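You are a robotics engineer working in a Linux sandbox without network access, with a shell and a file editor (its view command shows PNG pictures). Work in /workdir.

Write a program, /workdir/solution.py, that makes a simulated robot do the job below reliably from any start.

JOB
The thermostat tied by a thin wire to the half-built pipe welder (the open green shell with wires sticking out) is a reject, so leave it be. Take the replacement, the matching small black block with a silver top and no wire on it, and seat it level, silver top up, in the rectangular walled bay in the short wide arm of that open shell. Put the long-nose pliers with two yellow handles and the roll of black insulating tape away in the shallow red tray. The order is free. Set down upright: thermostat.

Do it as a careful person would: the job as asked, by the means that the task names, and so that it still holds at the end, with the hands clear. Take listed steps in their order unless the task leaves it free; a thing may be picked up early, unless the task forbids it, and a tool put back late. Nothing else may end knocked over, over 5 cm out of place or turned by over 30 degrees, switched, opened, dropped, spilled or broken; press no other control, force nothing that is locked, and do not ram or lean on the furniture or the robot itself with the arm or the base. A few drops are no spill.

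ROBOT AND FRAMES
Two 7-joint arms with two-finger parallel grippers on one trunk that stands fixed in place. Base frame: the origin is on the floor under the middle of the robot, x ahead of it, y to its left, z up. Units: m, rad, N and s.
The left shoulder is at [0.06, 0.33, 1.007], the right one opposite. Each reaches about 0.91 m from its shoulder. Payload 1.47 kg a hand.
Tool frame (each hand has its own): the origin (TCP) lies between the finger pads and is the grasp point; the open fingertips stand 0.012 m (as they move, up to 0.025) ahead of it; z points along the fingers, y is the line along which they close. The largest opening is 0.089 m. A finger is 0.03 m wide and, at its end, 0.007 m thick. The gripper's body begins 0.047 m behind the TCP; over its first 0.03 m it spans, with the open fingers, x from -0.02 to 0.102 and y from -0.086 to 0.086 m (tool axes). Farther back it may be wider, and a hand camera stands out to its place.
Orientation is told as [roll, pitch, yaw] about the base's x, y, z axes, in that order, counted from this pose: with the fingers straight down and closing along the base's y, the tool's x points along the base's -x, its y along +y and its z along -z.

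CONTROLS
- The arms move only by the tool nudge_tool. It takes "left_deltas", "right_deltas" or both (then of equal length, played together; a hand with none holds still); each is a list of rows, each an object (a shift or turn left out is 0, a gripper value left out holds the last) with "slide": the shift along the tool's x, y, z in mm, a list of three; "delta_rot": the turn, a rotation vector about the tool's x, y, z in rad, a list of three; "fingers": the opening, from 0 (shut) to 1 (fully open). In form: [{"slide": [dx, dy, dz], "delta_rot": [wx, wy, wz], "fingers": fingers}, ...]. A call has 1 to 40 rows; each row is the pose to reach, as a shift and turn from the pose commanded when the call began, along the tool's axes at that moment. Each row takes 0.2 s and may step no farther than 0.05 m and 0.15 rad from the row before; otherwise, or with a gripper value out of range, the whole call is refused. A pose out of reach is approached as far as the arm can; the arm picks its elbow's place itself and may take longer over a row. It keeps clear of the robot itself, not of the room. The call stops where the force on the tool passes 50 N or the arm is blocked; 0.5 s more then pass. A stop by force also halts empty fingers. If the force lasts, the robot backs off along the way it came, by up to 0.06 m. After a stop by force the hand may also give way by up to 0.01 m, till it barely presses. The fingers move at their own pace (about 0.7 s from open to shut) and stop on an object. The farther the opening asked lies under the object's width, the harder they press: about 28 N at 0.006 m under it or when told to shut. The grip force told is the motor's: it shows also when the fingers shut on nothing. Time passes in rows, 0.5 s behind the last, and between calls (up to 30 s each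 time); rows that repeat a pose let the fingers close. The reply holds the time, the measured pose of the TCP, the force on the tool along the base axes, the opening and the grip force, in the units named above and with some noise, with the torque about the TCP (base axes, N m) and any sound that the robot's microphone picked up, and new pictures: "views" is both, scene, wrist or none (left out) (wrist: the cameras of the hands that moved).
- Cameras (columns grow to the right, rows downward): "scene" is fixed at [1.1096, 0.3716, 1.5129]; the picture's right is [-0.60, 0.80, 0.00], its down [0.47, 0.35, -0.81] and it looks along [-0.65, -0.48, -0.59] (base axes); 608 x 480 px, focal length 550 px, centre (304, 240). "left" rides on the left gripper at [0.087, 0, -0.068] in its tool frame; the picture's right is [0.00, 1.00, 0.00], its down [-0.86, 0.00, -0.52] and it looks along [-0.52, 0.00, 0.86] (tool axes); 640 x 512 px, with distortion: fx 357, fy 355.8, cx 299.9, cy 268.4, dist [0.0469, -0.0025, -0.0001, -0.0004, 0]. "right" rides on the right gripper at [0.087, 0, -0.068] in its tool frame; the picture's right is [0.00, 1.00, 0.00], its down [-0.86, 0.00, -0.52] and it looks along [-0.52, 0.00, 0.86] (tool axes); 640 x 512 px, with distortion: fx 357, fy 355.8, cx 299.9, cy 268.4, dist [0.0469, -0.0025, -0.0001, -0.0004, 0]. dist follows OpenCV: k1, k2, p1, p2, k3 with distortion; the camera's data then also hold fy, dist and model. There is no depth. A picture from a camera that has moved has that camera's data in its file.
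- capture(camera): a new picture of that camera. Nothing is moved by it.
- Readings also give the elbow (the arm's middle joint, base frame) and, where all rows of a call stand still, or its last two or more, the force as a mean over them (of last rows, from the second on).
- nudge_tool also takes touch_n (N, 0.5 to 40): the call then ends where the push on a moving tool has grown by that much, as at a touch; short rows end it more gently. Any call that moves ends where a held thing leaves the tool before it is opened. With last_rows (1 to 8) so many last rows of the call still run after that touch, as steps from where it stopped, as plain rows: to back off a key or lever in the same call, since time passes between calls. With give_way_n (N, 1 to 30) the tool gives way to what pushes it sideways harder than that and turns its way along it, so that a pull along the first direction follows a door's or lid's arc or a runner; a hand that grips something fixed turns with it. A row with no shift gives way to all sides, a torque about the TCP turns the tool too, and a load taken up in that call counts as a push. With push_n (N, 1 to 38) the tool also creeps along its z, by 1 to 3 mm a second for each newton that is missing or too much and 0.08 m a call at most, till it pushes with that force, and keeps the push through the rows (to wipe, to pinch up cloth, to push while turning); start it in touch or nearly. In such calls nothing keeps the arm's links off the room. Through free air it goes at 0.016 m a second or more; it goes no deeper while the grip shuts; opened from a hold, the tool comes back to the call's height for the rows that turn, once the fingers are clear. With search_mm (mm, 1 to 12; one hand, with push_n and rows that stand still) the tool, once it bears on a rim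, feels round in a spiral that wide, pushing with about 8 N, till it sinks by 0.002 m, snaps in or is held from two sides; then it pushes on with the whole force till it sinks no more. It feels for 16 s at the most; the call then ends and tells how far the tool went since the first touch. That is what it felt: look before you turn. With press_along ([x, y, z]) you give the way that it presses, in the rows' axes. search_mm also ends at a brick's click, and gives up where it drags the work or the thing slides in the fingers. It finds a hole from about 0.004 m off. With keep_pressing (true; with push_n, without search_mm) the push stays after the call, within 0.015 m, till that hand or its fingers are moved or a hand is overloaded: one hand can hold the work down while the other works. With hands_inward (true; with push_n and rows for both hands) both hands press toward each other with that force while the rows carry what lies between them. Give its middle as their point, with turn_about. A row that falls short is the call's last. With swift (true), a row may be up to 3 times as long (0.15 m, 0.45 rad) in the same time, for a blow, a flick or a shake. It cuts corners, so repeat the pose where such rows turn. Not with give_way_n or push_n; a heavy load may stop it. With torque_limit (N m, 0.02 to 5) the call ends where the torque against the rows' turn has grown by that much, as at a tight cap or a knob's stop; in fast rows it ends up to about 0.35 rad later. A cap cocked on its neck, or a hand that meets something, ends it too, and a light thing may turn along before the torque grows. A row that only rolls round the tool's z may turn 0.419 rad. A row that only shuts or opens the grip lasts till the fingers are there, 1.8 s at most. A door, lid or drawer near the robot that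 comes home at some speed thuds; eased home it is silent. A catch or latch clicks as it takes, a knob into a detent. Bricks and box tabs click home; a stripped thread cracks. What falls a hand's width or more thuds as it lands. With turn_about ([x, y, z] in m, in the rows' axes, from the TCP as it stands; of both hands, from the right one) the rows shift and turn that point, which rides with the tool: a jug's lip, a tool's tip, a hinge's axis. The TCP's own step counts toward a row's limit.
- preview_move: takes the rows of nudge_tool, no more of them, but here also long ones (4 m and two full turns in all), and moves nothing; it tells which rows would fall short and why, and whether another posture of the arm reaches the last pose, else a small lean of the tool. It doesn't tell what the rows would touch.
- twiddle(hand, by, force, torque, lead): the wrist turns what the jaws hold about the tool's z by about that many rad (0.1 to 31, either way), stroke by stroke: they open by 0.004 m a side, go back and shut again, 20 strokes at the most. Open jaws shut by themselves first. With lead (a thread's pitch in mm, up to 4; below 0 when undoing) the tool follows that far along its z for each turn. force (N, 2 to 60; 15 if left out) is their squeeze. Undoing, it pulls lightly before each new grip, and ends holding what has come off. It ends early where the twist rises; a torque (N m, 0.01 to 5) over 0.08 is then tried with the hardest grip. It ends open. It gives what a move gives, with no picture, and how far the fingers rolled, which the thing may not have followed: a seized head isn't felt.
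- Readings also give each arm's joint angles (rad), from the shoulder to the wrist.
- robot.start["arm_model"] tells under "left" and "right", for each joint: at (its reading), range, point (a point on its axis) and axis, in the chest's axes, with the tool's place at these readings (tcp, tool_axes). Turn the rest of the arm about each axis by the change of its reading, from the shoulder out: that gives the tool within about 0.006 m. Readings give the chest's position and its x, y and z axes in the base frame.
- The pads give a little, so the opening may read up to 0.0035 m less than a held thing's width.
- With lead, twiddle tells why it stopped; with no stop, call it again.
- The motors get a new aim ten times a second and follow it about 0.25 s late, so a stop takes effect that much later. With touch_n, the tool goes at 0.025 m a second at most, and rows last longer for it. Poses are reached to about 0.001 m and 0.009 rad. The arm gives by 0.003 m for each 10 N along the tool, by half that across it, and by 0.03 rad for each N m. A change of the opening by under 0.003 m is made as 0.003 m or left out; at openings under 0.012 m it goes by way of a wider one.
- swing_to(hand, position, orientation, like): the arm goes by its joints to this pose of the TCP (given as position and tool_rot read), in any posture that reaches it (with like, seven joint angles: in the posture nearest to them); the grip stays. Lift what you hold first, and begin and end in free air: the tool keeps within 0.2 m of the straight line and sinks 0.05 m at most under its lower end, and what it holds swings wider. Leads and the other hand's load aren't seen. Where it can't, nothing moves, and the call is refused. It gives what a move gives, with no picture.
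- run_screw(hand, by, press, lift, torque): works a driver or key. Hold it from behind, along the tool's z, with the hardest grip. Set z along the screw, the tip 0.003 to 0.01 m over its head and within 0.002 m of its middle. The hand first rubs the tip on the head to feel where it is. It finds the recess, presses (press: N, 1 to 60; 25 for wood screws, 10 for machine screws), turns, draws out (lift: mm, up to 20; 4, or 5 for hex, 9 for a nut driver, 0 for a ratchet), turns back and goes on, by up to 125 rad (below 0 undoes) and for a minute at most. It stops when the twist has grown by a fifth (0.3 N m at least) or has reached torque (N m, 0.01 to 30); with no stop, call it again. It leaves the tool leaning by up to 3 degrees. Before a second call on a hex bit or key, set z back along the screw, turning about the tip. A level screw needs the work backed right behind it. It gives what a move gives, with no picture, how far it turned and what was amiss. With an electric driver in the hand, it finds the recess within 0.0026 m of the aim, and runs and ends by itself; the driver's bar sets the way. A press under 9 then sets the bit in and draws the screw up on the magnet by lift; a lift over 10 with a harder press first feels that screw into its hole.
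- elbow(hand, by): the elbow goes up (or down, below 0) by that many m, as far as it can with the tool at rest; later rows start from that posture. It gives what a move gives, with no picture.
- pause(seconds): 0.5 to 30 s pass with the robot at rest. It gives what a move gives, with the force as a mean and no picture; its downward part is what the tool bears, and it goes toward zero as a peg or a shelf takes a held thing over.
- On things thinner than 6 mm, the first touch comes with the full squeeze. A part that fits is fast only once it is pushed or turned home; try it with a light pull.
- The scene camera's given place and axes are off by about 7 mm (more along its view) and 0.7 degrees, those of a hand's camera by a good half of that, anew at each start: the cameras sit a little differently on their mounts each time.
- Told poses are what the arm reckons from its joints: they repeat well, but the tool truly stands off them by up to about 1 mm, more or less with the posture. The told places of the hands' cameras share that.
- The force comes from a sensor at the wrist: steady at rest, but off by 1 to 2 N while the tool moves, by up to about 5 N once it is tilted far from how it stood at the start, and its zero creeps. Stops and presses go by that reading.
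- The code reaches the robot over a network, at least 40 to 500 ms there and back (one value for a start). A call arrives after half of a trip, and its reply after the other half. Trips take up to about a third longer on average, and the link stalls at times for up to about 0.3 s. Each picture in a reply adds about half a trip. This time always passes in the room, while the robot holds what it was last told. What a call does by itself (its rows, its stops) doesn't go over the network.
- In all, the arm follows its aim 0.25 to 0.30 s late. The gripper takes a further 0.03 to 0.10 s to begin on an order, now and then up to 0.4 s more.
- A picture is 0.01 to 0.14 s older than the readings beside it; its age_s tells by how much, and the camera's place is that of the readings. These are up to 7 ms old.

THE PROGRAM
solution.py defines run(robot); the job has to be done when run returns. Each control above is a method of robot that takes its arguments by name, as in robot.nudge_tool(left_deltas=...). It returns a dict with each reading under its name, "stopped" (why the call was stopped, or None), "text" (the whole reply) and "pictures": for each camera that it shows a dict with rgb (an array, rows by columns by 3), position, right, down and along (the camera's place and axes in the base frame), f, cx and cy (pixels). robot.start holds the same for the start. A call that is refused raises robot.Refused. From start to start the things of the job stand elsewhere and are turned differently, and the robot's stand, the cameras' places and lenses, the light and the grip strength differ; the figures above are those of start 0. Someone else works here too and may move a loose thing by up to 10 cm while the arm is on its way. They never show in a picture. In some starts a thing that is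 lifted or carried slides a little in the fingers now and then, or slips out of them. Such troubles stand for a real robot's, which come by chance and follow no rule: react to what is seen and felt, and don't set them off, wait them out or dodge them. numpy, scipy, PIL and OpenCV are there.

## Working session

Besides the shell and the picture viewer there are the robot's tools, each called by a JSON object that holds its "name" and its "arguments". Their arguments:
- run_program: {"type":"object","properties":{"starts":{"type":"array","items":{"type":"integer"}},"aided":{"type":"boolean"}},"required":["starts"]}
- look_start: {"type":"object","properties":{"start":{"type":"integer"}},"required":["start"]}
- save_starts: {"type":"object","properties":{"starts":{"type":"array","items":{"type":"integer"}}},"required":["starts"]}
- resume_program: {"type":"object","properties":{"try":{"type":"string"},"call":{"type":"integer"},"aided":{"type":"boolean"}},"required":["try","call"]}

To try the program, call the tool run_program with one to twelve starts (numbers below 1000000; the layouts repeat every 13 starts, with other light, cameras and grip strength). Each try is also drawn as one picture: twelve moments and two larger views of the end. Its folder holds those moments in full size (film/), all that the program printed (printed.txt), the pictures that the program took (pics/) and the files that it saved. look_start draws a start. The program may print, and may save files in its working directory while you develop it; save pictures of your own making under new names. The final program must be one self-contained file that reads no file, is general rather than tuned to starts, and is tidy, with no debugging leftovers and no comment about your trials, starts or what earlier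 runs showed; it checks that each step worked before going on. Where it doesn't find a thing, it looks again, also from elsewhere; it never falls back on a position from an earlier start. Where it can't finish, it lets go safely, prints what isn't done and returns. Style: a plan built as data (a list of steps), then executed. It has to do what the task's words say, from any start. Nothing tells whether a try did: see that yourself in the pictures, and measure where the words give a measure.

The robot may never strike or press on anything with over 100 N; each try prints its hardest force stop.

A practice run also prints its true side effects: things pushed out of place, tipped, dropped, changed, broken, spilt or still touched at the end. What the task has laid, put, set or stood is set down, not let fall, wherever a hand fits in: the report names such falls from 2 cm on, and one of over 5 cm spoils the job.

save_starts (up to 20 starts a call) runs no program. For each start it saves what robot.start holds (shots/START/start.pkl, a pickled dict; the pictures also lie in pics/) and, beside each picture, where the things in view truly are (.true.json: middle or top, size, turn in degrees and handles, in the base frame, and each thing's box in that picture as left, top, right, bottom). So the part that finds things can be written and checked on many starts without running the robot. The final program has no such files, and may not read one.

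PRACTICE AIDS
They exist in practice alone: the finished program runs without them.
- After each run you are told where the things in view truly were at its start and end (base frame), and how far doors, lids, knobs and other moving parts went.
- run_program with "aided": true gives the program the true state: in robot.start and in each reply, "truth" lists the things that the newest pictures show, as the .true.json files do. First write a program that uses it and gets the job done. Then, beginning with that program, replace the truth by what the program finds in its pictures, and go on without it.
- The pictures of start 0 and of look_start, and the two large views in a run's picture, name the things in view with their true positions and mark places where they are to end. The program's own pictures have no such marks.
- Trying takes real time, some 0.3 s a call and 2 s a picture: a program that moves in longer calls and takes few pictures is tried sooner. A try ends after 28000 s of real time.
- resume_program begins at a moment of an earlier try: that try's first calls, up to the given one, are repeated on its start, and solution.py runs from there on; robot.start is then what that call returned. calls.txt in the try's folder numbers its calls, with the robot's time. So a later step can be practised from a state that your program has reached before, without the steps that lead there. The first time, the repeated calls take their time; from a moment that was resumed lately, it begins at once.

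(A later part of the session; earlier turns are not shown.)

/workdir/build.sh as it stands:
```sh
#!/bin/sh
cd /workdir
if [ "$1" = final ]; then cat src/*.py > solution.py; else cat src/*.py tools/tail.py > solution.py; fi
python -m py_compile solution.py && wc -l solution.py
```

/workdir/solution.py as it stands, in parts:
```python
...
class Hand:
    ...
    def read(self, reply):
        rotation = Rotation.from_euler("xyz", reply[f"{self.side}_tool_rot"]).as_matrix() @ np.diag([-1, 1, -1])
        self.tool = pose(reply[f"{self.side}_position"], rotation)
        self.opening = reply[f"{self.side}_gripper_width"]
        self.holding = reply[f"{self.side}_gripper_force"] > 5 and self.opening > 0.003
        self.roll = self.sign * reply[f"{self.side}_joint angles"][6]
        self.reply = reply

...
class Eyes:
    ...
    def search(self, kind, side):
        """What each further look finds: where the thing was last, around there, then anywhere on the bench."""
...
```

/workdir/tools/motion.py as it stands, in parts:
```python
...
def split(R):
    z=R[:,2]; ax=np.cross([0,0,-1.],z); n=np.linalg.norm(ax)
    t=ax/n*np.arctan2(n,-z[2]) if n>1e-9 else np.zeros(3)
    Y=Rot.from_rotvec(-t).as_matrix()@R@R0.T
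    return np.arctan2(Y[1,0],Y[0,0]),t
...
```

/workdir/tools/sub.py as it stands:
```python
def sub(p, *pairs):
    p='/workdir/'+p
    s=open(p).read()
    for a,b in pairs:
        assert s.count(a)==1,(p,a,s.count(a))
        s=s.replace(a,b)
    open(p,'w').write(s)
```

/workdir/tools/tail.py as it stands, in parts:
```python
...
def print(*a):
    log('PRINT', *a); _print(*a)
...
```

```bash
cd /workdir && cp tools/final_v10.py solution.py && cat > tools/ab.py <<'EOF'
import glob,re,sys,collections
st=collections.defaultdict(list)
for f in sorted(glob.glob(f'runs/{sys.argv[1]}*/log.txt')):
    n=re.search(r'start(\d+)',f)[1]
    L=[l.strip() for l in open(f) if l.startswith('AB')]
    print(n,len(L),''.join('.' if 'OK' in l else 'X' for l in L))
    for l in L:
        m=re.match(r'AB x (\S+) f (\S+) lean (\S+)(.*)',l)
        ok=re.search(r'OK w (\S+) slid (\S+) tilt (\S+)',l)
        st[(int(m[1]),int(m[2]),int(m[3]))].append(f'{float(ok[2]):.0f}/{ok[3]}' if ok else 'X'+n[2:]+('u' if ' up ' in l else '')+'('+m[4].split('TROUBLE')[1].strip()[-22:]+')')
for k in sorted(st): print(k,*st[k])
EOF
python tools/ab.py 064
```

```text
1820 26 .........X....X..X........
1823 14 ...XXX........
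1825 26 ..........................
1828 26 ..........................
1833 26 ....X.....................
1841 26 ..........................
(-82, 0, -7) 2/2 1/0 2/0 2/0 -0/2 4/0
(-82, 0, 0) -0/2 4/0 4/0 -0/2 4/1 4/0
(-72, 0, -7) -1/2 -1/2 2/0 5/0 3/0 1/0 1/2 1/2 4/0
(-72, 0, 0) 1/2 3/0 3/0 2/0 0/2 2/0
(-62, 0, -7) -1/2 1/2 4/0 -0/0 -0/0 1/2 0/0
(-62, 0, 0) -0/2 1/0 2/0 1/2 3/0
(-62, 0, 7) 1/2 3/0 11/7 3/0 2/2 3/0
(-62, 0, 14) 2/2 3/0 3/0 2/0 X33( held thing left the t) 4/0
(-62, 0, 21) 2/2 4/0 3/0 5/0 1/2 5/0
(-62, 0, 28) 2/2 4/0 5/0 4/0 2/2 4/0
(-62, 0, 39) 2/3 1/2 X23( held thing left the t) -1/0 -0/0 -0/2 2/0 1/0
(-55, 0, 0) -1/2 -16/29 2/0 2/0 2/0 0/2 1/0
(-55, 0, 7) -0/2 1/5 3/0 1/0 0/3 1/2 3/0
(-55, 0, 14) 2/2 3/0 2/0 3/0 1/2 4/0
(-55, 0, 21) 2/2 4/0 3/0 1/2 2/2 3/0
(-55, 0, 28) 3/2 2/0 6/0 5/0 2/2 2/0
(-55, 0, 39) X20( held thing left the t) 1/0 1/0 1/0 1/2 1/0
(-47, 0, 0) 2/2 2/0 4/0 2/0 1/2 4/0
(-47, 0, 7) X20( held thing left the t) X23( held thing left the t) 2/0 2/0 0/2 2/0
(-47, 0, 14) 2/1 2/0 2/0 -0/2 2/0
(-47, 0, 21) X20( held thing left the t) 1/0 4/0 3/0 0/2 2/0
(-47, 0, 28) -0/2 X23( held thing left the t) 4/0 1/0 -0/2 4/0
(-47, 0, 39) 1/2 3/0 2/0 1/2 3/0 2/0
```

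```bash
cd /workdir && ./build.sh final && cp solution.py tools/final_v11.py && rm -rf src_v11 && cp -r src src_v11 && awk 'length>120' solution.py | head; python - <<'EOF'
import ast,re,collections
src=open('/workdir/solution.py').read(); t=ast.parse(src)
names=collections.Counter(re.findall(r'[A-Za-z_]\w*',src))
defs=set()
for n in ast.walk(t):
    if isinstance(n,(ast.FunctionDef,ast.ClassDef)): defs.add(n.name)
    if isinstance(n,ast.Name) and isinstance(n.ctx,ast.Store): defs.add(n.id)
    if isinstance(n,ast.alias): defs.add(n.asname or n.name)
    if isinstance(n,ast.arg): defs.add(n.arg)
print('once:',[d for d in defs if names[d]<2])
print('non-ascii:',[l for l in src.split('\n') if not l.isascii()])
EOF
diff tools/final_v10.py solution.py; grep -n "open(\|truth\|pickle" solution.py
```

```text
1802 solution.py
once: ['run']
non-ascii: ['    """How much black cord (mm²) a picture shows around a place, where an earlier one showed none."""', 'CAUGHT, SHEDDING = 110, 0.16                # mm² of cord that came up with the tape; the further lift that sheds it']
6a7
> from contextlib import suppress
22a24,27
> class FellShort(Trouble):
>     """An arm could not reach the pose it was sent to."""
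> 
> 
123a129,136
> def grown(mask, cells):
>     return cv2.dilate(mask.astype(np.float32), np.ones((2 * cells + 1,) * 2, np.uint8))
> 
> 
> def shrunk(mask, cells):
>     return 1 - grown(1 - mask, cells)
> 
> 
604a618,627
> def raised_cord(before, after, where):
>     """How much black cord (mm²) a picture shows around a place, where an earlier one showed none."""
>     points = Grid(where[:3, 3], 0.11, MM).points(BENCH + 0.003)
>     earlier, later = before.pixels(points), after.pixels(points)
>     shown = sample(before.clear, earlier) * sample(after.clear, later) > 0.99
>     black = (sample(after.colour("dark"), later) > 0.4) * (sample(after.colour("vivid"), later) < 0.5)
>     thin = black * (1 - grown(shrunk(black, 7), 9))
>     return np.sum(thin * shrunk(shown, 5) * shrunk(sample(before.colour("dark"), earlier) < 0.2, 3))
> 
> 
835,836c858,861
<             if stopped or np.linalg.norm(miss[:3]) > 0.006:
<                 raise Trouble(f"the {self.side} arm {stopped or 'did not get there'}")
---
>             if stopped:
>                 raise Trouble(f"the {self.side} arm {stopped}")
>             if np.linalg.norm(miss[:3]) > 0.006:
>                 raise FellShort(f"the {self.side} arm did not get there")
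874a900,902
>     def picture(self):
>         return self.reply["pictures"].get(self.side) or self.robot.capture(camera=self.side)["pictures"][self.side]
> 
877,878c905
<         picture = self.reply["pictures"].get(self.side) or self.robot.capture(camera=self.side)["pictures"][self.side]
<         view = View(picture, self.tool, self.mount, None if fingers else self.opening, self.bench_rgb)
---
>         view = View(self.picture(), self.tool, self.mount, None if fingers else self.opening, self.bench_rgb)
899c926,927
<         self.travel(tool, opening=0.036, picture=True)
---
>         with suppress(FellShort):
>             self.travel(tool, opening=0.036, picture=True)
901c929
<             mount, support = camera_mount(self.reply["pictures"][self.side], self.opening)
---
>             mount, support = camera_mount(self.picture(), self.opening)
940,947d967
< def grown(mask, cells):
<     return cv2.dilate(mask.astype(np.float32), np.ones((2 * cells + 1,) * 2, np.uint8))
< 
< 
< def shrunk(mask, cells):
<     return 1 - grown(1 - mask, cells)
< 
< 
1159a1180
>     seen: View = None           # the last picture before the hand took hold
1506a1528
> CAUGHT, SHEDDING = 110, 0.16                # mm² of cord that came up with the tape; the further lift that sheds it
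1573a1596
>         plan.seen = hand.view()
1575c1598
<             where, support = fit_thing(hand.view(), plan.kind, plan.start, STEADY, least=0.4)
---
>             where, support = fit_thing(plan.seen, plan.kind, plan.start, STEADY, least=0.4)
1634a1658,1664
>     def shed_cord(hand):
>         """Go straight up, as far as needed or in reach, so that a cord caught on the thing falls back."""
>         tools = pose(np.outer(np.arange(0, SHEDDING + MM, 0.01), UP)) @ hand.aim
>         with suppress(FellShort):
>             hand.move(tools[np.argmax(np.cumsum(hand.strain(tools) < 1.5))], pace=0.008)
> 
>     @staticmethod
1664c1694
<             self.check_grip(plan)
---
>             view = self.check_grip(plan)
1667a1698,1700
>             if not aside and plan.kind is TAPE and raised_cord(plan.seen, view, plan.start) > CAUGHT:
>                 self.shed_cord(plan.hand)
>                 way = way[1:]
```

```bash
cd /workdir && python - <<'EOF'
import sys; sys.path.insert(0,'tools')
from sub import sub
sub('src/30_things.py', ('How much black cord (mm²) a picture', 'How many square mm of black cord a picture'))
sub('src/70_job.py', ('''CAUGHT, SHEDDING = 110, 0.16                # mm² of cord that came up with the tape; the further lift that sheds it
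''','''CAUGHT = 110                                # square mm of newly seen cord that show it has come up with the tape
SHEDDING = 0.16                             # the further lift at which such a cord falls back
'''))
EOF
./build.sh final && cp solution.py tools/final_v11.py && rm -rf src_v11 && cp -r src src_v11 && awk 'length>120' solution.py; grep -nP '[^\x00-\x7f]' solution.py
```

```text
1803 solution.py
```

{"name": "run_program", "arguments": {"starts": [598,599,600,601,602,603,604,605,606,607,608,609]}}

```text
start 598: the program ran to its end; ended at 216 s after 87 calls; force stops 0; side effects: none; picture: runs/065_start598/film.png
truly, at the start (base frame, m): spare thermostat middle [0.547, -0.009, 0.815], turned 158.0 degrees; thermostat bay of the half-built welder top [0.532, 0.179, 0.802], turned -73.0 degrees; long-nose pliers middle [0.569, -0.096, 0.805], turned -162.0 degrees; thermostat tray middle [0.739, -0.249, 0.822], turned -75.0 degrees; insulating tape middle [0.558, -0.48, 0.809], turned -174.0 degrees; finished welder flex middle [0.656, -0.391, 0.809]; cord brown core middle [0.561, 0.157, 0.822]; black lamp link middle [0.555, 0.181, 0.813]; short red lamp lead middle [0.564, 0.198, 0.826]; short lead sleeve middle [0.569, 0.205, 0.829], turned -23.0 degrees; half-built pipe welder middle [0.539, 0.172, 0.82], turned -73.0 degrees; long red lamp lead middle [0.602, 0.167, 0.825]; rubber band middle [0.541, 0.245, 0.822]; cord blue core middle [0.609, 0.148, 0.822]; splice sleeve middle [0.618, 0.163, 0.826], turned -23.0 degrees; cord grommet middle [0.616, 0.057, 0.808], turned -76.0 degrees
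truly, at the end (base frame, m): spare thermostat middle [0.531, 0.179, 0.817], turned 103.0 degrees; thermostat bay of the half-built welder top [0.532, 0.179, 0.802], turned -73.0 degrees; long-nose pliers middle [0.743, -0.254, 0.811], turned 167.0 degrees; thermostat tray middle [0.739, -0.256, 0.818], turned -74.0 degrees; insulating tape middle [0.762, -0.223, 0.815], turned -114.0 degrees; bubble wrap middle [0.544, 0.447, 0.813], its own corners [[0.548, 0.401, 0.819], [0.512, 0.469, 0.822], [0.505, 0.464, 0.808], [0.542, 0.401, 0.808]], 39% lying open; wrapped heating plate middle [0.545, 0.454, 0.811], turned 118.0 degrees; steel stand foot middle [0.572, 0.373, 0.809], turned -63.0 degrees; taped sheet of dot stickers middle [0.487, 0.361, 0.768], its own corners [[0.477, 0.381, 0.748], [0.477, 0.341, 0.748], [0.498, 0.341, 0.788], [0.498, 0.381, 0.788]], 53% lying open; flat heat sink middle [0.6, 0.486, 0.808], turned 45.0 degrees; bubble wrap middle [0.538, 0.272, 0.82], its own corners [[0.542, 0.319, 0.817], [0.562, 0.245, 0.827], [0.58, 0.233, 0.826], [0.55, 0.315, 0.809]], 44% lying open; flat heat sink middle [0.618, 0.408, 0.808], turned 36.0 degrees; bare heating plate middle [0.565, 0.6, 0.809], turned -4.0 degrees; smoothing paddle middle [0.616, 0.424, 0.82], turned 44.0 degrees; rubber band middle [0.541, 0.245, 0.822]; solder wire middle [0.644, 0.375, 0.82]
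truly, parts that move: long-nose pliers moving arm turns from 0 (shut) to -14 (open) degrees: 0 at the start, -14 to 0 on the way, 0 at the end
seat the spare thermostat in the shell's bay: the fingers did not close on the thermostat; looking again
done: seat the spare thermostat in the shell's bay
done: put the insulating tape in the red tray
done: put the long-nose pliers in the red tray
done: leave the red tray where it stood

start 599: the program ran to its end; ended at 211 s after 78 calls; force stops 0; side effects: none; picture: runs/065_start599/film.png
truly, at the start (base frame, m): spare thermostat middle [0.586, -0.013, 0.815], turned 55.0 degrees; thermostat bay of the half-built welder top [0.582, 0.229, 0.802], turned -73.0 degrees; long-nose pliers middle [0.642, -0.078, 0.805], turned -178.0 degrees; thermostat tray middle [0.8, -0.188, 0.818], turned -1.0 degrees; insulating tape middle [0.721, -0.316, 0.813], turned 125.0 degrees; long-nose pliers moving arm middle [0.615, -0.1, 0.805], turned to 0.0 degrees (shut 0.0, open -14.0); finished welder flex middle [0.703, -0.347, 0.806]; cord brown core middle [0.611, 0.207, 0.822]; short red lamp lead middle [0.615, 0.247, 0.826]; short lead sleeve middle [0.619, 0.255, 0.829], turned -23.0 degrees; half-built pipe welder middle [0.589, 0.222, 0.82], turned -73.0 degrees; rubber band middle [0.591, 0.295, 0.822]; long red lamp lead middle [0.652, 0.216, 0.825]; cord blue core middle [0.659, 0.197, 0.823]; bubble wrap middle [0.588, 0.322, 0.82], its own corners [[0.592, 0.369, 0.817], [0.612, 0.295, 0.827], [0.63, 0.283, 0.826], [0.6, 0.365, 0.809]], 44% lying open; splice sleeve middle [0.668, 0.213, 0.827], turned -23.0 degrees
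truly, at the end (base frame, m): spare thermostat middle [0.582, 0.227, 0.817], turned -67.0 degrees; thermostat bay of the half-built welder top [0.582, 0.229, 0.802], turned -73.0 degrees; long-nose pliers middle [0.798, -0.186, 0.814], turned -124.0 degrees; thermostat tray middle [0.8, -0.188, 0.818], turned -1.0 degrees; insulating tape middle [0.784, -0.149, 0.815], turned 123.0 degrees; rubber band middle [0.586, 0.521, 0.814]; bubble wrap middle [0.594, 0.496, 0.813], its own corners [[0.598, 0.451, 0.819], [0.562, 0.519, 0.822], [0.555, 0.514, 0.808], [0.592, 0.451, 0.808]], 39% lying open; wrapped heating plate middle [0.595, 0.504, 0.811], turned 118.0 degrees; taped sheet of dot stickers middle [0.537, 0.41, 0.768], its own corners [[0.527, 0.43, 0.748], [0.527, 0.39, 0.748], [0.548, 0.39, 0.788], [0.548, 0.43, 0.788]], 53% lying open; bubble wrap middle [0.588, 0.322, 0.82], its own corners [[0.592, 0.369, 0.817], [0.612, 0.295, 0.827], [0.63, 0.283, 0.826], [0.6, 0.365, 0.809]], 44% lying open; steel stand foot middle [0.622, 0.423, 0.809], turned -63.0 degrees; rubber band middle [0.591, 0.295, 0.822]; wide sleeve middle [0.643, 0.394, 0.801], turned -33.0 degrees; half-built pipe welder middle [0.589, 0.221, 0.82], turned -73.0 degrees; flat heat sink middle [0.65, 0.535, 0.808], turned 45.0 degrees; taped sheet of dot stickers middle [0.532, 0.305, 0.754], its own corners [[0.518, 0.34, 0.72], [0.518, 0.27, 0.72], [0.548, 0.27, 0.788], [0.548, 0.34, 0.788]], 46% lying open
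truly, parts that move: long-nose pliers moving arm turns from 0 (shut) to -14 (open) degrees: 0 at the start, -14 to 0 on the way, 0 at the end; finished welder dial turns from 0 (shut) to 240 (open) degrees: 0 at the start, 0 to 0 on the way, 0 at the end
done: seat the spare thermostat in the shell's bay
done: put the insulating tape in the red tray
done: put the long-nose pliers in the red tray
done: leave the red tray where it stood

start 600: the program ran to its end; ended at 189 s after 76 calls; force stops 0; side effects: none; picture: runs/065_start600/film.png
truly, at the start (base frame, m): spare thermostat middle [0.532, 0.051, 0.815], turned -93.0 degrees; thermostat bay of the half-built welder top [0.532, 0.229, 0.802], turned -73.0 degrees; long-nose pliers middle [0.621, -0.081, 0.805], turned 179.0 degrees; thermostat tray middle [0.712, -0.206, 0.817], turned -18.0 degrees; insulating tape middle [0.569, -0.4, 0.809], turned -118.0 degrees; cord brown core middle [0.561, 0.207, 0.822]; black lamp link middle [0.555, 0.231, 0.813]; short red lamp lead middle [0.565, 0.247, 0.826]; short lead sleeve middle [0.569, 0.255, 0.829], turned -23.0 degrees; half-built pipe welder middle [0.539, 0.222, 0.82], turned -73.0 degrees; long red lamp lead middle [0.602, 0.216, 0.825]; cord blue core middle [0.609, 0.197, 0.823]; rubber band middle [0.541, 0.295, 0.822]; cord grommet middle [0.616, 0.106, 0.808], turned -76.0 degrees; splice sleeve middle [0.618, 0.213, 0.827], turned -23.0 degrees; bubble wrap middle [0.538, 0.322, 0.82], its own corners [[0.542, 0.369, 0.817], [0.562, 0.295, 0.827], [0.58, 0.283, 0.826], [0.55, 0.365, 0.809]], 44% lying open
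truly, at the end (base frame, m): spare thermostat middle [0.531, 0.228, 0.817], turned -75.0 degrees; thermostat bay of the half-built welder top [0.532, 0.229, 0.802], turned -73.0 degrees; long-nose pliers middle [0.696, -0.203, 0.815], turned -78.0 degrees; thermostat tray middle [0.716, -0.204, 0.816], turned -19.0 degrees; insulating tape middle [0.748, -0.182, 0.814], turned -104.0 degrees; bubble wrap middle [0.544, 0.497, 0.813], its own corners [[0.548, 0.451, 0.819], [0.512, 0.519, 0.822], [0.505, 0.514, 0.808], [0.542, 0.451, 0.808]], 39% lying open; wrapped heating plate middle [0.545, 0.504, 0.811], turned 118.0 degrees; bubble wrap middle [0.538, 0.322, 0.82], its own corners [[0.542, 0.369, 0.817], [0.562, 0.295, 0.827], [0.58, 0.283, 0.826], [0.55, 0.365, 0.809]], 44% lying open; steel stand foot middle [0.572, 0.423, 0.809], turned -63.0 degrees; taped sheet of dot stickers middle [0.487, 0.41, 0.768], its own corners [[0.477, 0.43, 0.748], [0.477, 0.39, 0.748], [0.498, 0.39, 0.788], [0.498, 0.43, 0.788]], 53% lying open; rubber band middle [0.541, 0.295, 0.822]; wide sleeve middle [0.593, 0.394, 0.801], turned -33.0 degrees; flat heat sink middle [0.6, 0.535, 0.808], turned 45.0 degrees; flat heat sink middle [0.618, 0.458, 0.808], turned 36.0 degrees; half-built pipe welder middle [0.539, 0.222, 0.82], turned -73.0 degrees; smoothing paddle middle [0.616, 0.474, 0.82], turned 44.0 degrees
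truly, parts that move: long-nose pliers moving arm turns from 0 (shut) to -14 (open) degrees: 0 at the start, -14 to 0 on the way, 0 at the end; finished welder dial turns from 0 (shut) to 240 (open) degrees: 0 at the start, 0 to 0 on the way, 0 at the end; wire stripping pliers moving arm turns from 0 (shut) to -9 (open) degrees: 0 at the start, 0 to 0 on the way, 0 at the end
done: seat the spare thermostat in the shell's bay
done: put the insulating tape in the red tray
done: put the long-nose pliers in the red tray
done: leave the red tray where it stood

start 601: the program ran to its end; ended at 256 s after 102 calls; force stops 0; side effects: none; picture: runs/065_start601/film.png
truly, at the start (base frame, m): spare thermostat middle [0.609, -0.002, 0.815], turned 71.0 degrees; thermostat bay of the half-built welder top [0.582, 0.229, 0.802], turned -73.0 degrees; long-nose pliers middle [0.642, -0.078, 0.805], turned -178.0 degrees; thermostat tray middle [0.768, -0.172, 0.817], turned -91.0 degrees; insulating tape middle [0.629, -0.291, 0.809], turned 126.0 degrees; cord brown core middle [0.611, 0.207, 0.822]; short red lamp lead middle [0.615, 0.247, 0.826]; half-built pipe welder middle [0.589, 0.222, 0.82], turned -73.0 degrees; short lead sleeve middle [0.619, 0.255, 0.829], turned -23.0 degrees; rubber band middle [0.591, 0.295, 0.822]; long red lamp lead middle [0.652, 0.216, 0.825]; cord blue core middle [0.659, 0.197, 0.823]; bubble wrap middle [0.588, 0.322, 0.82], its own corners [[0.592, 0.369, 0.817], [0.612, 0.295, 0.827], [0.63, 0.283, 0.826], [0.6, 0.365, 0.809]], 44% lying open; splice sleeve middle [0.668, 0.213, 0.827], turned -23.0 degrees; cord grommet middle [0.666, 0.106, 0.808], turned -76.0 degrees; long-nose pliers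 moving arm middle [0.615, -0.1, 0.805], turned to 0.0 degrees (shut 0.0, open -14.0)
truly, at the end (base frame, m): spare thermostat middle [0.581, 0.23, 0.817], turned 104.0 degrees; thermostat bay of the half-built welder top [0.582, 0.229, 0.802], turned -73.0 degrees; long-nose pliers middle [0.763, -0.152, 0.809], turned -153.0 degrees; thermostat tray middle [0.767, -0.172, 0.815], turned -92.0 degrees; insulating tape middle [0.8, -0.193, 0.813], turned 140.0 degrees; rubber band middle [0.586, 0.521, 0.814]; bubble wrap middle [0.594, 0.496, 0.813], its own corners [[0.598, 0.451, 0.819], [0.562, 0.519, 0.822], [0.555, 0.514, 0.808], [0.592, 0.451, 0.808]], 39% lying open; wrapped heating plate middle [0.595, 0.504, 0.811], turned 118.0 degrees; taped sheet of dot stickers middle [0.537, 0.41, 0.768], its own corners [[0.527, 0.43, 0.748], [0.527, 0.39, 0.748], [0.548, 0.39, 0.788], [0.548, 0.43, 0.788]], 53% lying open; bubble wrap middle [0.588, 0.322, 0.82], its own corners [[0.592, 0.369, 0.817], [0.612, 0.295, 0.827], [0.63, 0.283, 0.826], [0.6, 0.365, 0.809]], 44% lying open; steel stand foot middle [0.622, 0.423, 0.809], turned -63.0 degrees; rubber band middle [0.591, 0.295, 0.822]; half-built pipe welder middle [0.589, 0.222, 0.82], turned -73.0 degrees; flat heat sink middle [0.65, 0.535, 0.808], turned 45.0 degrees; taped sheet of dot stickers middle [0.532, 0.305, 0.754], its own corners [[0.518, 0.34, 0.72], [0.518, 0.27, 0.72], [0.548, 0.27, 0.788], [0.548, 0.34, 0.788]], 46% lying open; flat heat sink middle [0.668, 0.458, 0.808], turned 36.0 degrees
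truly, parts that move: long-nose pliers moving arm turns from 0 (shut) to -14 (open) degrees: 0 at the start, -14 to 0 on the way, 0 at the end; finished welder dial turns from 0 (shut) to 240 (open) degrees: 0 at the start, 0 to 0 on the way, 0 at the end
seat the spare thermostat in the shell's bay: the fingers did not close on the thermostat; looking again
put the long-nose pliers in the red tray: the right arm stopped in row 6 (right hand): the held thing left the tool; the commanded pose is now the measured one; looking again
done: seat the spare thermostat in the shell's bay
done: put the insulating tape in the red tray
done: put the long-nose pliers in the red tray
done: leave the red tray where it stood

start 602: the program ran to its end; ended at 191 s after 78 calls; force stops 0; side effects: none; picture: runs/065_start602/film.png
truly, at the start (base frame, m): spare thermostat middle [0.66, 0.03, 0.815], turned 73.0 degrees; thermostat bay of the half-built welder top [0.632, 0.279, 0.802], turned -73.0 degrees; long-nose pliers middle [0.692, -0.028, 0.805], turned -178.0 degrees; thermostat tray middle [0.818, -0.122, 0.817], turned -91.0 degrees; insulating tape middle [0.676, -0.203, 0.809], turned -59.0 degrees; cord brown core middle [0.661, 0.257, 0.822]; half-built pipe welder middle [0.639, 0.272, 0.82], turned -73.0 degrees; short red lamp lead middle [0.665, 0.297, 0.826]; short lead sleeve middle [0.669, 0.305, 0.829], turned -23.0 degrees; rubber band middle [0.641, 0.345, 0.822]; bubble wrap middle [0.638, 0.372, 0.82], its own corners [[0.642, 0.419, 0.817], [0.662, 0.345, 0.827], [0.68, 0.333, 0.826], [0.65, 0.415, 0.809]], 44% lying open; long-nose pliers moving arm middle [0.665, -0.05, 0.805], turned to 0.0 degrees (shut 0.0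, open -14.0); long red lamp lead middle [0.702, 0.266, 0.825]; cord blue core middle [0.709, 0.247, 0.823]; taped sheet of dot stickers middle [0.582, 0.355, 0.754], its own corners [[0.568, 0.39, 0.72], [0.568, 0.32, 0.72], [0.598, 0.32, 0.788], [0.598, 0.39, 0.788]], 46% lying open; splice sleeve middle [0.718, 0.263, 0.827], turned -23.0 degrees
truly, at the end (base frame, m): spare thermostat middle [0.631, 0.28, 0.817], turned 104.0 degrees; thermostat bay of the half-built welder top [0.632, 0.279, 0.802], turned -73.0 degrees; long-nose pliers middle [0.813, -0.102, 0.809], turned -153.0 degrees; thermostat tray middle [0.817, -0.122, 0.815], turned -91.0 degrees; insulating tape middle [0.861, -0.136, 0.813], turned -60.0 degrees; bubble wrap middle [0.638, 0.372, 0.82], its own corners [[0.642, 0.419, 0.817], [0.662, 0.345, 0.827], [0.68, 0.333, 0.826], [0.65, 0.415, 0.809]], 44% lying open; taped sheet of dot stickers middle [0.587, 0.46, 0.768], its own corners [[0.577, 0.48, 0.748], [0.577, 0.44, 0.748], [0.598, 0.44, 0.788], [0.598, 0.48, 0.788]], 53% lying open; rubber band middle [0.641, 0.345, 0.822]; bubble wrap middle [0.644, 0.546, 0.813], its own corners [[0.648, 0.501, 0.819], [0.612, 0.569, 0.822], [0.605, 0.564, 0.808], [0.642, 0.501, 0.808]], 39% lying open; steel stand foot middle [0.672, 0.473, 0.809], turned -63.0 degrees; taped sheet of dot stickers middle [0.582, 0.355, 0.754], its own corners [[0.568, 0.39, 0.72], [0.568, 0.32, 0.72], [0.598, 0.32, 0.788], [0.598, 0.39, 0.788]], 46% lying open; half-built pipe welder middle [0.639, 0.272, 0.82], turned -73.0 degrees; short lead sleeve middle [0.669, 0.305, 0.829], turned -23.0 degrees; short red lamp lead middle [0.665, 0.297, 0.826]; wide sleeve middle [0.693, 0.444, 0.801], turned -33.0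 degrees; black lamp link middle [0.655, 0.281, 0.813]
truly, parts that move: long-nose pliers moving arm turns from 0 (shut) to -14 (open) degrees: 0 at the start, -14 to 0 on the way, 0 at the end
done: seat the spare thermostat in the shell's bay
done: put the insulating tape in the red tray
done: put the long-nose pliers in the red tray
done: leave the red tray where it stood

start 603: the program ran to its end; ended at 211 s after 82 calls; force stops 0; side effects: none; picture: runs/065_start603/film.png
truly, at the start (base frame, m): spare thermostat middle [0.547, -0.008, 0.815], turned -51.0 degrees; thermostat bay of the half-built welder top [0.532, 0.229, 0.802], turned -73.0 degrees; long-nose pliers middle [0.592, -0.078, 0.805], turned -178.0 degrees; thermostat tray middle [0.718, -0.172, 0.817], turned -91.0 degrees; insulating tape middle [0.563, -0.238, 0.809], turned -92.0 degrees; long-nose pliers moving arm middle [0.565, -0.1, 0.805], turned to 0.0 degrees (shut 0.0, open -14.0); cord brown core middle [0.561, 0.207, 0.822]; black lamp link middle [0.555, 0.231, 0.813]; short red lamp lead middle [0.565, 0.247, 0.826]; short lead sleeve middle [0.569, 0.255, 0.829], turned -23.0 degrees; half-built pipe welder middle [0.539, 0.222, 0.82], turned -73.0 degrees; cord grommet middle [0.616, 0.106, 0.808], turned -76.0 degrees; cord blue core middle [0.609, 0.197, 0.823]; long red lamp lead middle [0.602, 0.216, 0.825]; rubber band middle [0.541, 0.295, 0.822]; splice sleeve middle [0.618, 0.213, 0.827], turned -23.0 degrees
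truly, at the end (base frame, m): spare thermostat middle [0.532, 0.228, 0.817], turned -76.0 degrees; thermostat bay of the half-built welder top [0.532, 0.229, 0.802], turned -73.0 degrees; long-nose pliers middle [0.721, -0.174, 0.809], turned 147.0 degrees; thermostat tray middle [0.714, -0.176, 0.815], turned -90.0 degrees; insulating tape middle [0.752, -0.155, 0.813], turned -61.0 degrees; rubber band middle [0.536, 0.521, 0.814]; bubble wrap middle [0.544, 0.497, 0.813], its own corners [[0.548, 0.451, 0.819], [0.512, 0.519, 0.822], [0.505, 0.514, 0.808], [0.542, 0.451, 0.808]], 39% lying open; wrapped heating plate middle [0.545, 0.504, 0.811], turned 118.0 degrees; bubble wrap middle [0.538, 0.322, 0.82], its own corners [[0.542, 0.369, 0.817], [0.562, 0.295, 0.827], [0.58, 0.283, 0.826], [0.55, 0.365, 0.809]], 44% lying open; steel stand foot middle [0.572, 0.423, 0.809], turned -63.0 degrees; taped sheet of dot stickers middle [0.487, 0.41, 0.768], its own corners [[0.477, 0.43, 0.748], [0.477, 0.39, 0.748], [0.498, 0.39, 0.788], [0.498, 0.43, 0.788]], 53% lying open; rubber band middle [0.541, 0.295, 0.822]; flat heat sink middle [0.6, 0.535, 0.808], turned 45.0 degrees; flat heat sink middle [0.618, 0.458, 0.808], turned 36.0 degrees; half-built pipe welder middle [0.539, 0.222, 0.82], turned -73.0 degrees; smoothing paddle middle [0.616, 0.474, 0.82], turned 44.0 degrees
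truly, parts that move: long-nose pliers moving arm turns from 0 (shut) to -14 (open) degrees: 0 at the start, -14 to 0 on the way, 0 at the end
seat the spare thermostat in the shell's bay: the thermostat is no longer where it was; looking again
done: seat the spare thermostat in the shell's bay
done: put the insulating tape in the red tray
done: put the long-nose pliers in the red tray
done: leave the red tray where it stood

start 604: the program ran to its end; ended at 232 s after 78 calls; force stops 0; side effects: none; picture: runs/065_start604/film.png
truly, at the start (base frame, m): spare thermostat middle [0.521, 0.041, 0.815], turned 55.0 degrees; thermostat bay of the half-built welder top [0.532, 0.229, 0.802], turned -73.0 degrees; long-nose pliers middle [0.592, -0.078, 0.805], turned -178.0 degrees; thermostat tray middle [0.763, -0.188, 0.819], turned 2.0 degrees; insulating tape middle [0.541, -0.158, 0.809], turned 4.0 degrees; long-nose pliers moving arm middle [0.565, -0.1, 0.805], turned to 0.0 degrees (shut 0.0, open -14.0); cord brown core middle [0.561, 0.207, 0.822]; finished welder flex middle [0.65, -0.351, 0.806]; short red lamp lead middle [0.565, 0.247, 0.826]; short lead sleeve middle [0.569, 0.255, 0.829], turned -23.0 degrees; half-built pipe welder middle [0.539, 0.222, 0.82], turned -73.0 degrees; rubber band middle [0.541, 0.295, 0.822]; long red lamp lead middle [0.602, 0.216, 0.825]; bubble wrap middle [0.538, 0.322, 0.82], its own corners [[0.542, 0.369, 0.817], [0.562, 0.295, 0.827], [0.58, 0.283, 0.826], [0.55, 0.365, 0.809]], 44% lying open; cord blue core middle [0.609, 0.197, 0.823]; splice sleeve middle [0.618, 0.213, 0.827], turned -23.0 degrees
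truly, at the end (base frame, m): spare thermostat middle [0.531, 0.229, 0.817], turned -78.0 degrees; thermostat bay of the half-built welder top [0.532, 0.229, 0.802], turned -73.0 degrees; long-nose pliers middle [0.763, -0.185, 0.811], turned -116.0 degrees; thermostat tray middle [0.762, -0.188, 0.815], turned 2.0 degrees; insulating tape middle [0.746, -0.15, 0.813], turned -9.0 degrees; bubble wrap middle [0.544, 0.497, 0.813], its own corners [[0.548, 0.451, 0.819], [0.512, 0.519, 0.822], [0.505, 0.514, 0.808], [0.542, 0.451, 0.808]], 39% lying open; wrapped heating plate middle [0.545, 0.504, 0.811], turned 118.0 degrees; bubble wrap middle [0.538, 0.322, 0.82], its own corners [[0.542, 0.369, 0.817], [0.562, 0.295, 0.827], [0.58, 0.283, 0.826], [0.55, 0.365, 0.809]], 44% lying open; steel stand foot middle [0.572, 0.423, 0.809], turned -63.0 degrees; taped sheet of dot stickers middle [0.487, 0.41, 0.768], its own corners [[0.477, 0.43, 0.748], [0.477, 0.39, 0.748], [0.498, 0.39, 0.788], [0.498, 0.43, 0.788]], 53% lying open; rubber band middle [0.541, 0.295, 0.822]; wide sleeve middle [0.593, 0.394, 0.801], turned -33.0 degrees; flat heat sink middle [0.618, 0.458, 0.808], turned 36.0 degrees; half-built pipe welder middle [0.539, 0.222, 0.82], turned -73.0 degrees; smoothing paddle middle [0.616, 0.474, 0.82], turned 44.0 degrees; solder wire middle [0.644, 0.425, 0.82]
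truly, parts that move: long-nose pliers moving arm turns from 0 (shut) to -14 (open) degrees: 0 at the start, -14 to 0 on the way, 0 at the end; finished welder dial turns from 0 (shut) to 240 (open) degrees: 0 at the start, 0 to 0 on the way, 0 at the end
done: seat the spare thermostat in the shell's bay
done: put the insulating tape in the red tray
done: put the long-nose pliers in the red tray
done: leave the red tray where it stood

start 605: the program ran to its end; ended at 275 s after 96 calls; force stops 0; side effects: none; picture: runs/065_start605/film.png
truly, at the start (base frame, m): spare thermostat middle [0.633, -0.05, 0.815], turned 75.0 degrees; thermostat bay of the half-built welder top [0.582, 0.179, 0.802], turned -73.0 degrees; long-nose pliers middle [0.731, -0.138, 0.805], turned -4.0 degrees; thermostat tray middle [0.768, -0.224, 0.817], turned -92.0 degrees; insulating tape middle [0.602, -0.255, 0.809], turned -144.0 degrees; cord brown core middle [0.611, 0.157, 0.822]; half-built pipe welder middle [0.589, 0.172, 0.82], turned -73.0 degrees; black lamp link middle [0.605, 0.181, 0.813]; short red lamp lead middle [0.614, 0.197, 0.826]; rubber band middle [0.591, 0.245, 0.822]; short lead sleeve middle [0.619, 0.205, 0.829], turned -23.0 degrees; bubble wrap middle [0.588, 0.272, 0.82], its own corners [[0.592, 0.319, 0.817], [0.612, 0.245, 0.827], [0.63, 0.233, 0.826], [0.6, 0.315, 0.809]], 44% lying open; long red lamp lead middle [0.652, 0.166, 0.825]; cord blue core middle [0.659, 0.147, 0.823]; taped sheet of dot stickers middle [0.532, 0.255, 0.754], its own corners [[0.518, 0.29, 0.72], [0.518, 0.22, 0.72], [0.548, 0.22, 0.788], [0.548, 0.29, 0.788]], 46% lying open; splice sleeve middle [0.668, 0.163, 0.827], turned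 -23.0 degrees
truly, at the end (base frame, m): spare thermostat middle [0.58, 0.18, 0.817], turned 105.0 degrees; thermostat bay of the half-built welder top [0.582, 0.179, 0.802], turned -73.0 degrees; long-nose pliers middle [0.765, -0.218, 0.809], turned -30.0 degrees; thermostat tray middle [0.768, -0.223, 0.815], turned -92.0 degrees; insulating tape middle [0.73, -0.241, 0.813], turned -116.0 degrees; bubble wrap middle [0.594, 0.446, 0.813], its own corners [[0.598, 0.401, 0.819], [0.562, 0.469, 0.822], [0.555, 0.464, 0.808], [0.592, 0.401, 0.808]], 39% lying open; wrapped heating plate middle [0.595, 0.454, 0.811], turned 118.0 degrees; taped sheet of dot stickers middle [0.537, 0.36, 0.768], its own corners [[0.527, 0.38, 0.748], [0.527, 0.34, 0.748], [0.548, 0.34, 0.788], [0.548, 0.38, 0.788]], 53% lying open; steel stand foot middle [0.622, 0.373, 0.809], turned -63.0 degrees; bubble wrap middle [0.588, 0.272, 0.82], its own corners [[0.592, 0.319, 0.817], [0.612, 0.245, 0.827], [0.63, 0.233, 0.826], [0.6, 0.315, 0.809]], 44% lying open; rubber band middle [0.591, 0.245, 0.822]; flat heat sink middle [0.668, 0.408, 0.808], turned 36.0 degrees; wide sleeve middle [0.643, 0.344, 0.801], turned -33.0 degrees; smoothing paddle middle [0.666, 0.424, 0.82], turned 44.0 degrees; solder wire middle [0.694, 0.375, 0.82]; bossed heat sink middle [0.683, 0.374, 0.809], turned 45.0 degrees
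truly, parts that move: long-nose pliers moving arm turns from 0 (shut) to -14 (open) degrees: 0 at the start, -14 to 0 on the way, 0 at the end; finished welder dial turns from 0 (shut) to 240 (open) degrees: 0 at the start, 0 to 0 on the way, 0 at the end
done: seat the spare thermostat in the shell's bay
done: put the insulating tape in the red tray
done: put the long-nose pliers in the red tray
done: leave the red tray where it stood

start 606: the program ran to its end; ended at 345 s after 119 calls; force stops 0; side effects: none; picture: runs/065_start606/film.png
truly, at the start (base frame, m): spare thermostat middle [0.578, -0.063, 0.815], turned 166.0 degrees; thermostat bay of the half-built welder top [0.582, 0.179, 0.802], turned -73.0 degrees; long-nose pliers middle [0.642, -0.128, 0.805], turned -178.0 degrees; thermostat tray middle [0.779, -0.251, 0.819], turned -79.0 degrees; insulating tape middle [0.62, -0.349, 0.81], turned 102.0 degrees; long-nose pliers moving arm middle [0.615, -0.15, 0.805], turned to 0.0 degrees (shut 0.0, open -14.0); cord brown core middle [0.611, 0.157, 0.822]; short red lamp lead middle [0.614, 0.197, 0.826]; half-built pipe welder middle [0.589, 0.172, 0.82], turned -73.0 degrees; short lead sleeve middle [0.619, 0.205, 0.829], turned -23.0 degrees; rubber band middle [0.591, 0.245, 0.822]; long red lamp lead middle [0.652, 0.166, 0.825]; bubble wrap middle [0.588, 0.272, 0.82], its own corners [[0.592, 0.319, 0.817], [0.612, 0.245, 0.827], [0.63, 0.233, 0.826], [0.6, 0.315, 0.809]], 44% lying open; cord blue core middle [0.659, 0.147, 0.823]; finished welder flex middle [0.709, -0.395, 0.807]; splice sleeve middle [0.668, 0.163, 0.827], turned -23.0 degrees
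truly, at the end (base frame, m): spare thermostat middle [0.581, 0.179, 0.817], turned 104.0 degrees; thermostat bay of the half-built welder top [0.582, 0.179, 0.802], turned -73.0 degrees; long-nose pliers middle [0.776, -0.256, 0.809], turned 166.0 degrees; thermostat tray middle [0.771, -0.254, 0.815], turned -75.0 degrees; insulating tape middle [0.801, -0.226, 0.814], turned 25.0 degrees; bubble wrap middle [0.594, 0.446, 0.813], its own corners [[0.598, 0.401, 0.819], [0.562, 0.469, 0.822], [0.555, 0.464, 0.808], [0.592, 0.401, 0.808]], 39% lying open; wrapped heating plate middle [0.595, 0.454, 0.811], turned 118.0 degrees; taped sheet of dot stickers middle [0.537, 0.36, 0.768], its own corners [[0.527, 0.38, 0.748], [0.527, 0.34, 0.748], [0.548, 0.34, 0.788], [0.548, 0.38, 0.788]], 53% lying open; steel stand foot middle [0.622, 0.373, 0.809], turned -63.0 degrees; bubble wrap middle [0.588, 0.272, 0.82], its own corners [[0.592, 0.319, 0.817], [0.612, 0.245, 0.827], [0.63, 0.233, 0.826], [0.6, 0.315, 0.809]], 44% lying open; rubber band middle [0.591, 0.245, 0.822]; flat heat sink middle [0.668, 0.408, 0.808], turned 36.0 degrees; wide sleeve middle [0.643, 0.344, 0.801], turned -33.0 degrees; smoothing paddle middle [0.666, 0.424, 0.82], turned 44.0 degrees; solder wire middle [0.694, 0.375, 0.82]; bossed heat sink middle [0.683, 0.374, 0.809], turned 45.0 degrees
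truly, parts that move: long-nose pliers moving arm turns from 0 (shut) to -14 (open) degrees: 0 at the start, -14 to 0 on the way, 0 at the end; finished welder dial turns from 0 (shut) to 240 (open) degrees: 0 at the start, 0 to 0 on the way, 0 at the end
seat the spare thermostat in the shell's bay: the fingers did not close on the thermostat; looking again
put the insulating tape in the red tray: the tray is no longer where it was; looking again
done: seat the spare thermostat in the shell's bay
done: put the insulating tape in the red tray
done: put the long-nose pliers in the red tray
done: leave the red tray where it stood

start 607: the program ran to its end; ended at 283 s after 101 calls; force stops 0; side effects: none; picture: runs/065_start607/film.png
truly, at the start (base frame, m): spare thermostat middle [0.58, -0.03, 0.815], turned -165.0 degrees; thermostat bay of the half-built welder top [0.582, 0.229, 0.802], turned -73.0 degrees; long-nose pliers middle [0.642, -0.078, 0.805], turned -178.0 degrees; thermostat tray middle [0.778, -0.219, 0.82], turned -14.0 degrees; insulating tape middle [0.599, -0.28, 0.809], turned 18.0 degrees; cord brown core middle [0.611, 0.207, 0.822]; short red lamp lead middle [0.615, 0.247, 0.826]; short lead sleeve middle [0.619, 0.255, 0.829], turned -23.0 degrees; half-built pipe welder middle [0.589, 0.222, 0.82], turned -73.0 degrees; rubber band middle [0.591, 0.295, 0.822]; long red lamp lead middle [0.652, 0.216, 0.825]; cord blue core middle [0.659, 0.197, 0.823]; cord grommet middle [0.666, 0.106, 0.808], turned -76.0 degrees; splice sleeve middle [0.668, 0.213, 0.827], turned -23.0 degrees; long-nose pliers moving arm middle [0.615, -0.1, 0.805], turned to 0.0 degrees (shut 0.0, open -14.0); bubble wrap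 middle [0.588, 0.322, 0.82], its own corners [[0.592, 0.369, 0.817], [0.612, 0.295, 0.827], [0.63, 0.283, 0.826], [0.6, 0.365, 0.809]], 44% lying open
truly, at the end (base frame, m): spare thermostat middle [0.58, 0.23, 0.817], turned 106.0 degrees; thermostat bay of the half-built welder top [0.582, 0.23, 0.802], turned -73.0 degrees; long-nose pliers middle [0.777, -0.215, 0.813], turned -134.0 degrees; thermostat tray middle [0.78, -0.218, 0.816], turned -14.0 degrees; insulating tape middle [0.781, -0.166, 0.814], turned 85.0 degrees; bubble wrap middle [0.594, 0.496, 0.813], its own corners [[0.598, 0.451, 0.819], [0.562, 0.519, 0.822], [0.555, 0.514, 0.808], [0.592, 0.451, 0.808]], 39% lying open; wrapped heating plate middle [0.595, 0.504, 0.811], turned 118.0 degrees; taped sheet of dot stickers middle [0.537, 0.41, 0.768], its own corners [[0.527, 0.43, 0.748], [0.527, 0.39, 0.748], [0.548, 0.39, 0.788], [0.548, 0.43, 0.788]], 53% lying open; bubble wrap middle [0.588, 0.322, 0.82], its own corners [[0.592, 0.37, 0.817], [0.612, 0.295, 0.827], [0.63, 0.283, 0.826], [0.6, 0.365, 0.809]], 44% lying open; steel stand foot middle [0.622, 0.423, 0.809], turned -63.0 degrees; rubber band middle [0.591, 0.295, 0.822]; wide sleeve middle [0.643, 0.394, 0.801], turned -33.0 degrees; half-built pipe welder middle [0.589, 0.222, 0.82], turned -73.0 degrees; taped sheet of dot stickers middle [0.532, 0.305, 0.754], its own corners [[0.518, 0.34, 0.72], [0.518, 0.27, 0.72], [0.548, 0.27, 0.788], [0.548, 0.34, 0.788]], 46% lying open; flat heat sink middle [0.668, 0.458, 0.808], turned 36.0 degrees; short lead sleeve middle [0.619, 0.255, 0.829], turned -22.0 degrees
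truly, parts that move: long-nose pliers moving arm turns from 0 (shut) to -14 (open) degrees: 0 at the start, -14 to 0 on the way, 0 at the end; finished welder dial turns from 0 (shut) to 240 (open) degrees: 0 at the start, 0 to 0 on the way, 0 at the end
done: seat the spare thermostat in the shell's bay
done: put the insulating tape in the red tray
done: put the long-nose pliers in the red tray
done: leave the red tray where it stood

start 608: the program ran to its end; ended at 237 s after 90 calls; force stops 0; side effects: none; picture: runs/065_start608/film.png
truly, at the start (base frame, m): spare thermostat middle [0.657, 0.003, 0.815], turned -28.0 degrees; thermostat bay of the half-built welder top [0.632, 0.229, 0.802], turned -73.0 degrees; long-nose pliers middle [0.746, -0.066, 0.805], turned 174.0 degrees; thermostat tray middle [0.849, -0.18, 0.819], turned 104.0 degrees; insulating tape middle [0.63, -0.216, 0.809], turned 73.0 degrees; cord brown core middle [0.661, 0.207, 0.822]; short red lamp lead middle [0.664, 0.248, 0.826]; half-built pipe welder middle [0.639, 0.222, 0.82], turned -73.0 degrees
truly, at the end (base frame, m): spare thermostat middle [0.631, 0.228, 0.817], turned -77.0 degrees; thermostat bay of the half-built welder top [0.632, 0.229, 0.802], turned -73.0 degrees; long-nose pliers middle [0.839, -0.157, 0.81], turned -139.0 degrees; thermostat tray middle [0.848, -0.18, 0.816], turned 104.0 degrees; insulating tape middle [0.893, -0.179, 0.815], turned 68.0 degrees; bubble wrap middle [0.644, 0.497, 0.813], its own corners [[0.648, 0.451, 0.819], [0.612, 0.519, 0.822], [0.605, 0.514, 0.808], [0.642, 0.451, 0.808]], 39% lying open; taped sheet of dot stickers middle [0.587, 0.411, 0.768], its own corners [[0.577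, 0.431, 0.748], [0.577, 0.391, 0.748], [0.598, 0.391, 0.788], [0.598, 0.431, 0.788]], 53% lying open; bubble wrap middle [0.638, 0.322, 0.82], its own corners [[0.642, 0.369, 0.817], [0.662, 0.295, 0.827], [0.68, 0.283, 0.826], [0.65, 0.365, 0.809]], 44% lying open; rubber band middle [0.641, 0.295, 0.822]; steel stand foot middle [0.672, 0.423, 0.809], turned -63.0 degrees; taped sheet of dot stickers middle [0.582, 0.305, 0.754], its own corners [[0.568, 0.34, 0.72], [0.568, 0.27, 0.72], [0.598, 0.27, 0.788], [0.598, 0.34, 0.788]], 46% lying open; half-built pipe welder middle [0.639, 0.222, 0.82], turned -73.0 degrees; wide sleeve middle [0.693, 0.394, 0.801], turned -33.0 degrees; short lead sleeve middle [0.669, 0.255, 0.829], turned -23.0 degrees; short red lamp lead middle [0.664, 0.248, 0.826]; black lamp link middle [0.655, 0.231, 0.813]
truly, parts that move: long-nose pliers moving arm turns from 0 (shut) to -14 (open) degrees: 0 at the start, -14 to 0 on the way, 0 at the end; finished welder dial turns from 0 (shut) to 240 (open) degrees: 0 at the start, 0 to 0 on the way, 0 at the end
seat the spare thermostat in the shell's bay: the left arm stopped in row 6 (left hand): the held thing left the tool; the commanded pose is now the measured one; looking again
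seat the spare thermostat in the shell's bay: the left arm stopped in row 5 (left hand): the held thing left the tool; the commanded pose is now the measured one; looking again
done: seat the spare thermostat in the shell's bay
done: put the insulating tape in the red tray
done: put the long-nose pliers in the red tray
done: leave the red tray where it stood

start 609: the program ran to its end; ended at 261 s after 90 calls; force stops 0; side effects: none; picture: runs/065_start609/film.png
truly, at the start (base frame, m): spare thermostat middle [0.637, 0.009, 0.815], turned -112.0 degrees; thermostat bay of the half-built welder top [0.632, 0.229, 0.802], turned -73.0 degrees; long-nose pliers middle [0.738, -0.078, 0.805], turned -176.0 degrees; thermostat tray middle [0.819, -0.167, 0.817], turned -90.0 degrees; insulating tape middle [0.912, -0.503, 0.811], turned 15.0 degrees; cord brown core middle [0.661, 0.207, 0.822]; black lamp link middle [0.655, 0.231, 0.813]; short red lamp lead middle [0.665, 0.247, 0.826]; half-built pipe welder middle [0.639, 0.222, 0.82], turned -73.0 degrees; short lead sleeve middle [0.669, 0.255, 0.829], turned -23.0 degrees; rubber band middle [0.641, 0.295, 0.822]; bubble wrap middle [0.638, 0.322, 0.82], its own corners [[0.642, 0.369, 0.817], [0.662, 0.295, 0.827], [0.68, 0.283, 0.826], [0.65, 0.365, 0.809]], 44% lying open; long red lamp lead middle [0.702, 0.216, 0.825]; cord blue core middle [0.709, 0.197, 0.823]; splice sleeve middle [0.718, 0.213, 0.827], turned -23.0 degrees; taped sheet of dot stickers middle [0.582, 0.305, 0.754], its own corners [[0.568, 0.34, 0.72], [0.568, 0.27, 0.72], [0.598, 0.27, 0.788], [0.598, 0.34, 0.788]], 46% lying open
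truly, at the end (base frame, m): spare thermostat middle [0.632, 0.229, 0.817], turned 103.0 degrees; thermostat bay of the half-built welder top [0.632, 0.229, 0.802], turned -73.0 degrees; long-nose pliers middle [0.814, -0.155, 0.809], turned -148.0 degrees; thermostat tray middle [0.819, -0.166, 0.815], turned -90.0 degrees; insulating tape middle [0.865, -0.184, 0.813], turned 0.0 degrees; bubble wrap middle [0.644, 0.496, 0.813], its own corners [[0.648, 0.451, 0.819], [0.612, 0.519, 0.822], [0.605, 0.514, 0.808], [0.642, 0.451, 0.808]], 39% lying open; taped sheet of dot stickers middle [0.587, 0.41, 0.768], its own corners [[0.577, 0.43, 0.748], [0.577, 0.39, 0.748], [0.598, 0.39, 0.788], [0.598, 0.43, 0.788]], 53% lying open; wrapped heating plate middle [0.645, 0.504, 0.811], turned 118.0 degrees; bubble wrap middle [0.638, 0.322, 0.82], its own corners [[0.642, 0.369, 0.817], [0.662, 0.295, 0.827], [0.68, 0.283, 0.826], [0.65, 0.365, 0.809]], 44% lying open; rubber band middle [0.641, 0.295, 0.822]; steel stand foot middle [0.672, 0.423, 0.809], turned -63.0 degrees; taped sheet of dot stickers middle [0.582, 0.305, 0.754], its own corners [[0.568, 0.34, 0.72], [0.568, 0.27, 0.72], [0.598, 0.27, 0.788], [0.598, 0.34, 0.788]], 46% lying open; half-built pipe welder middle [0.639, 0.222, 0.82], turned -73.0 degrees; wide sleeve middle [0.693, 0.394, 0.801], turned -33.0 degrees; flat heat sink middle [0.7, 0.535, 0.808], turned 45.0 degrees; short lead sleeve middle [0.669, 0.255, 0.829], turned -23.0 degrees
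truly, parts that move: long-nose pliers moving arm turns from 0 (shut) to -14 (open) degrees: 0 at the start, -14 to 0 on the way, 0 at the end; finished welder dial turns from 0 (shut) to 240 (open) degrees: 0 at the start, 0 to 0 on the way, 0 at the end
seat the spare thermostat in the shell's bay: the left arm stopped in row 9 (left hand): the held thing left the tool; the commanded pose is now the measured one; looking again
done: seat the spare thermostat in the shell's bay
done: put the insulating tape in the red tray
done: put the long-nose pliers in the red tray
done: leave the red tray where it stood
```

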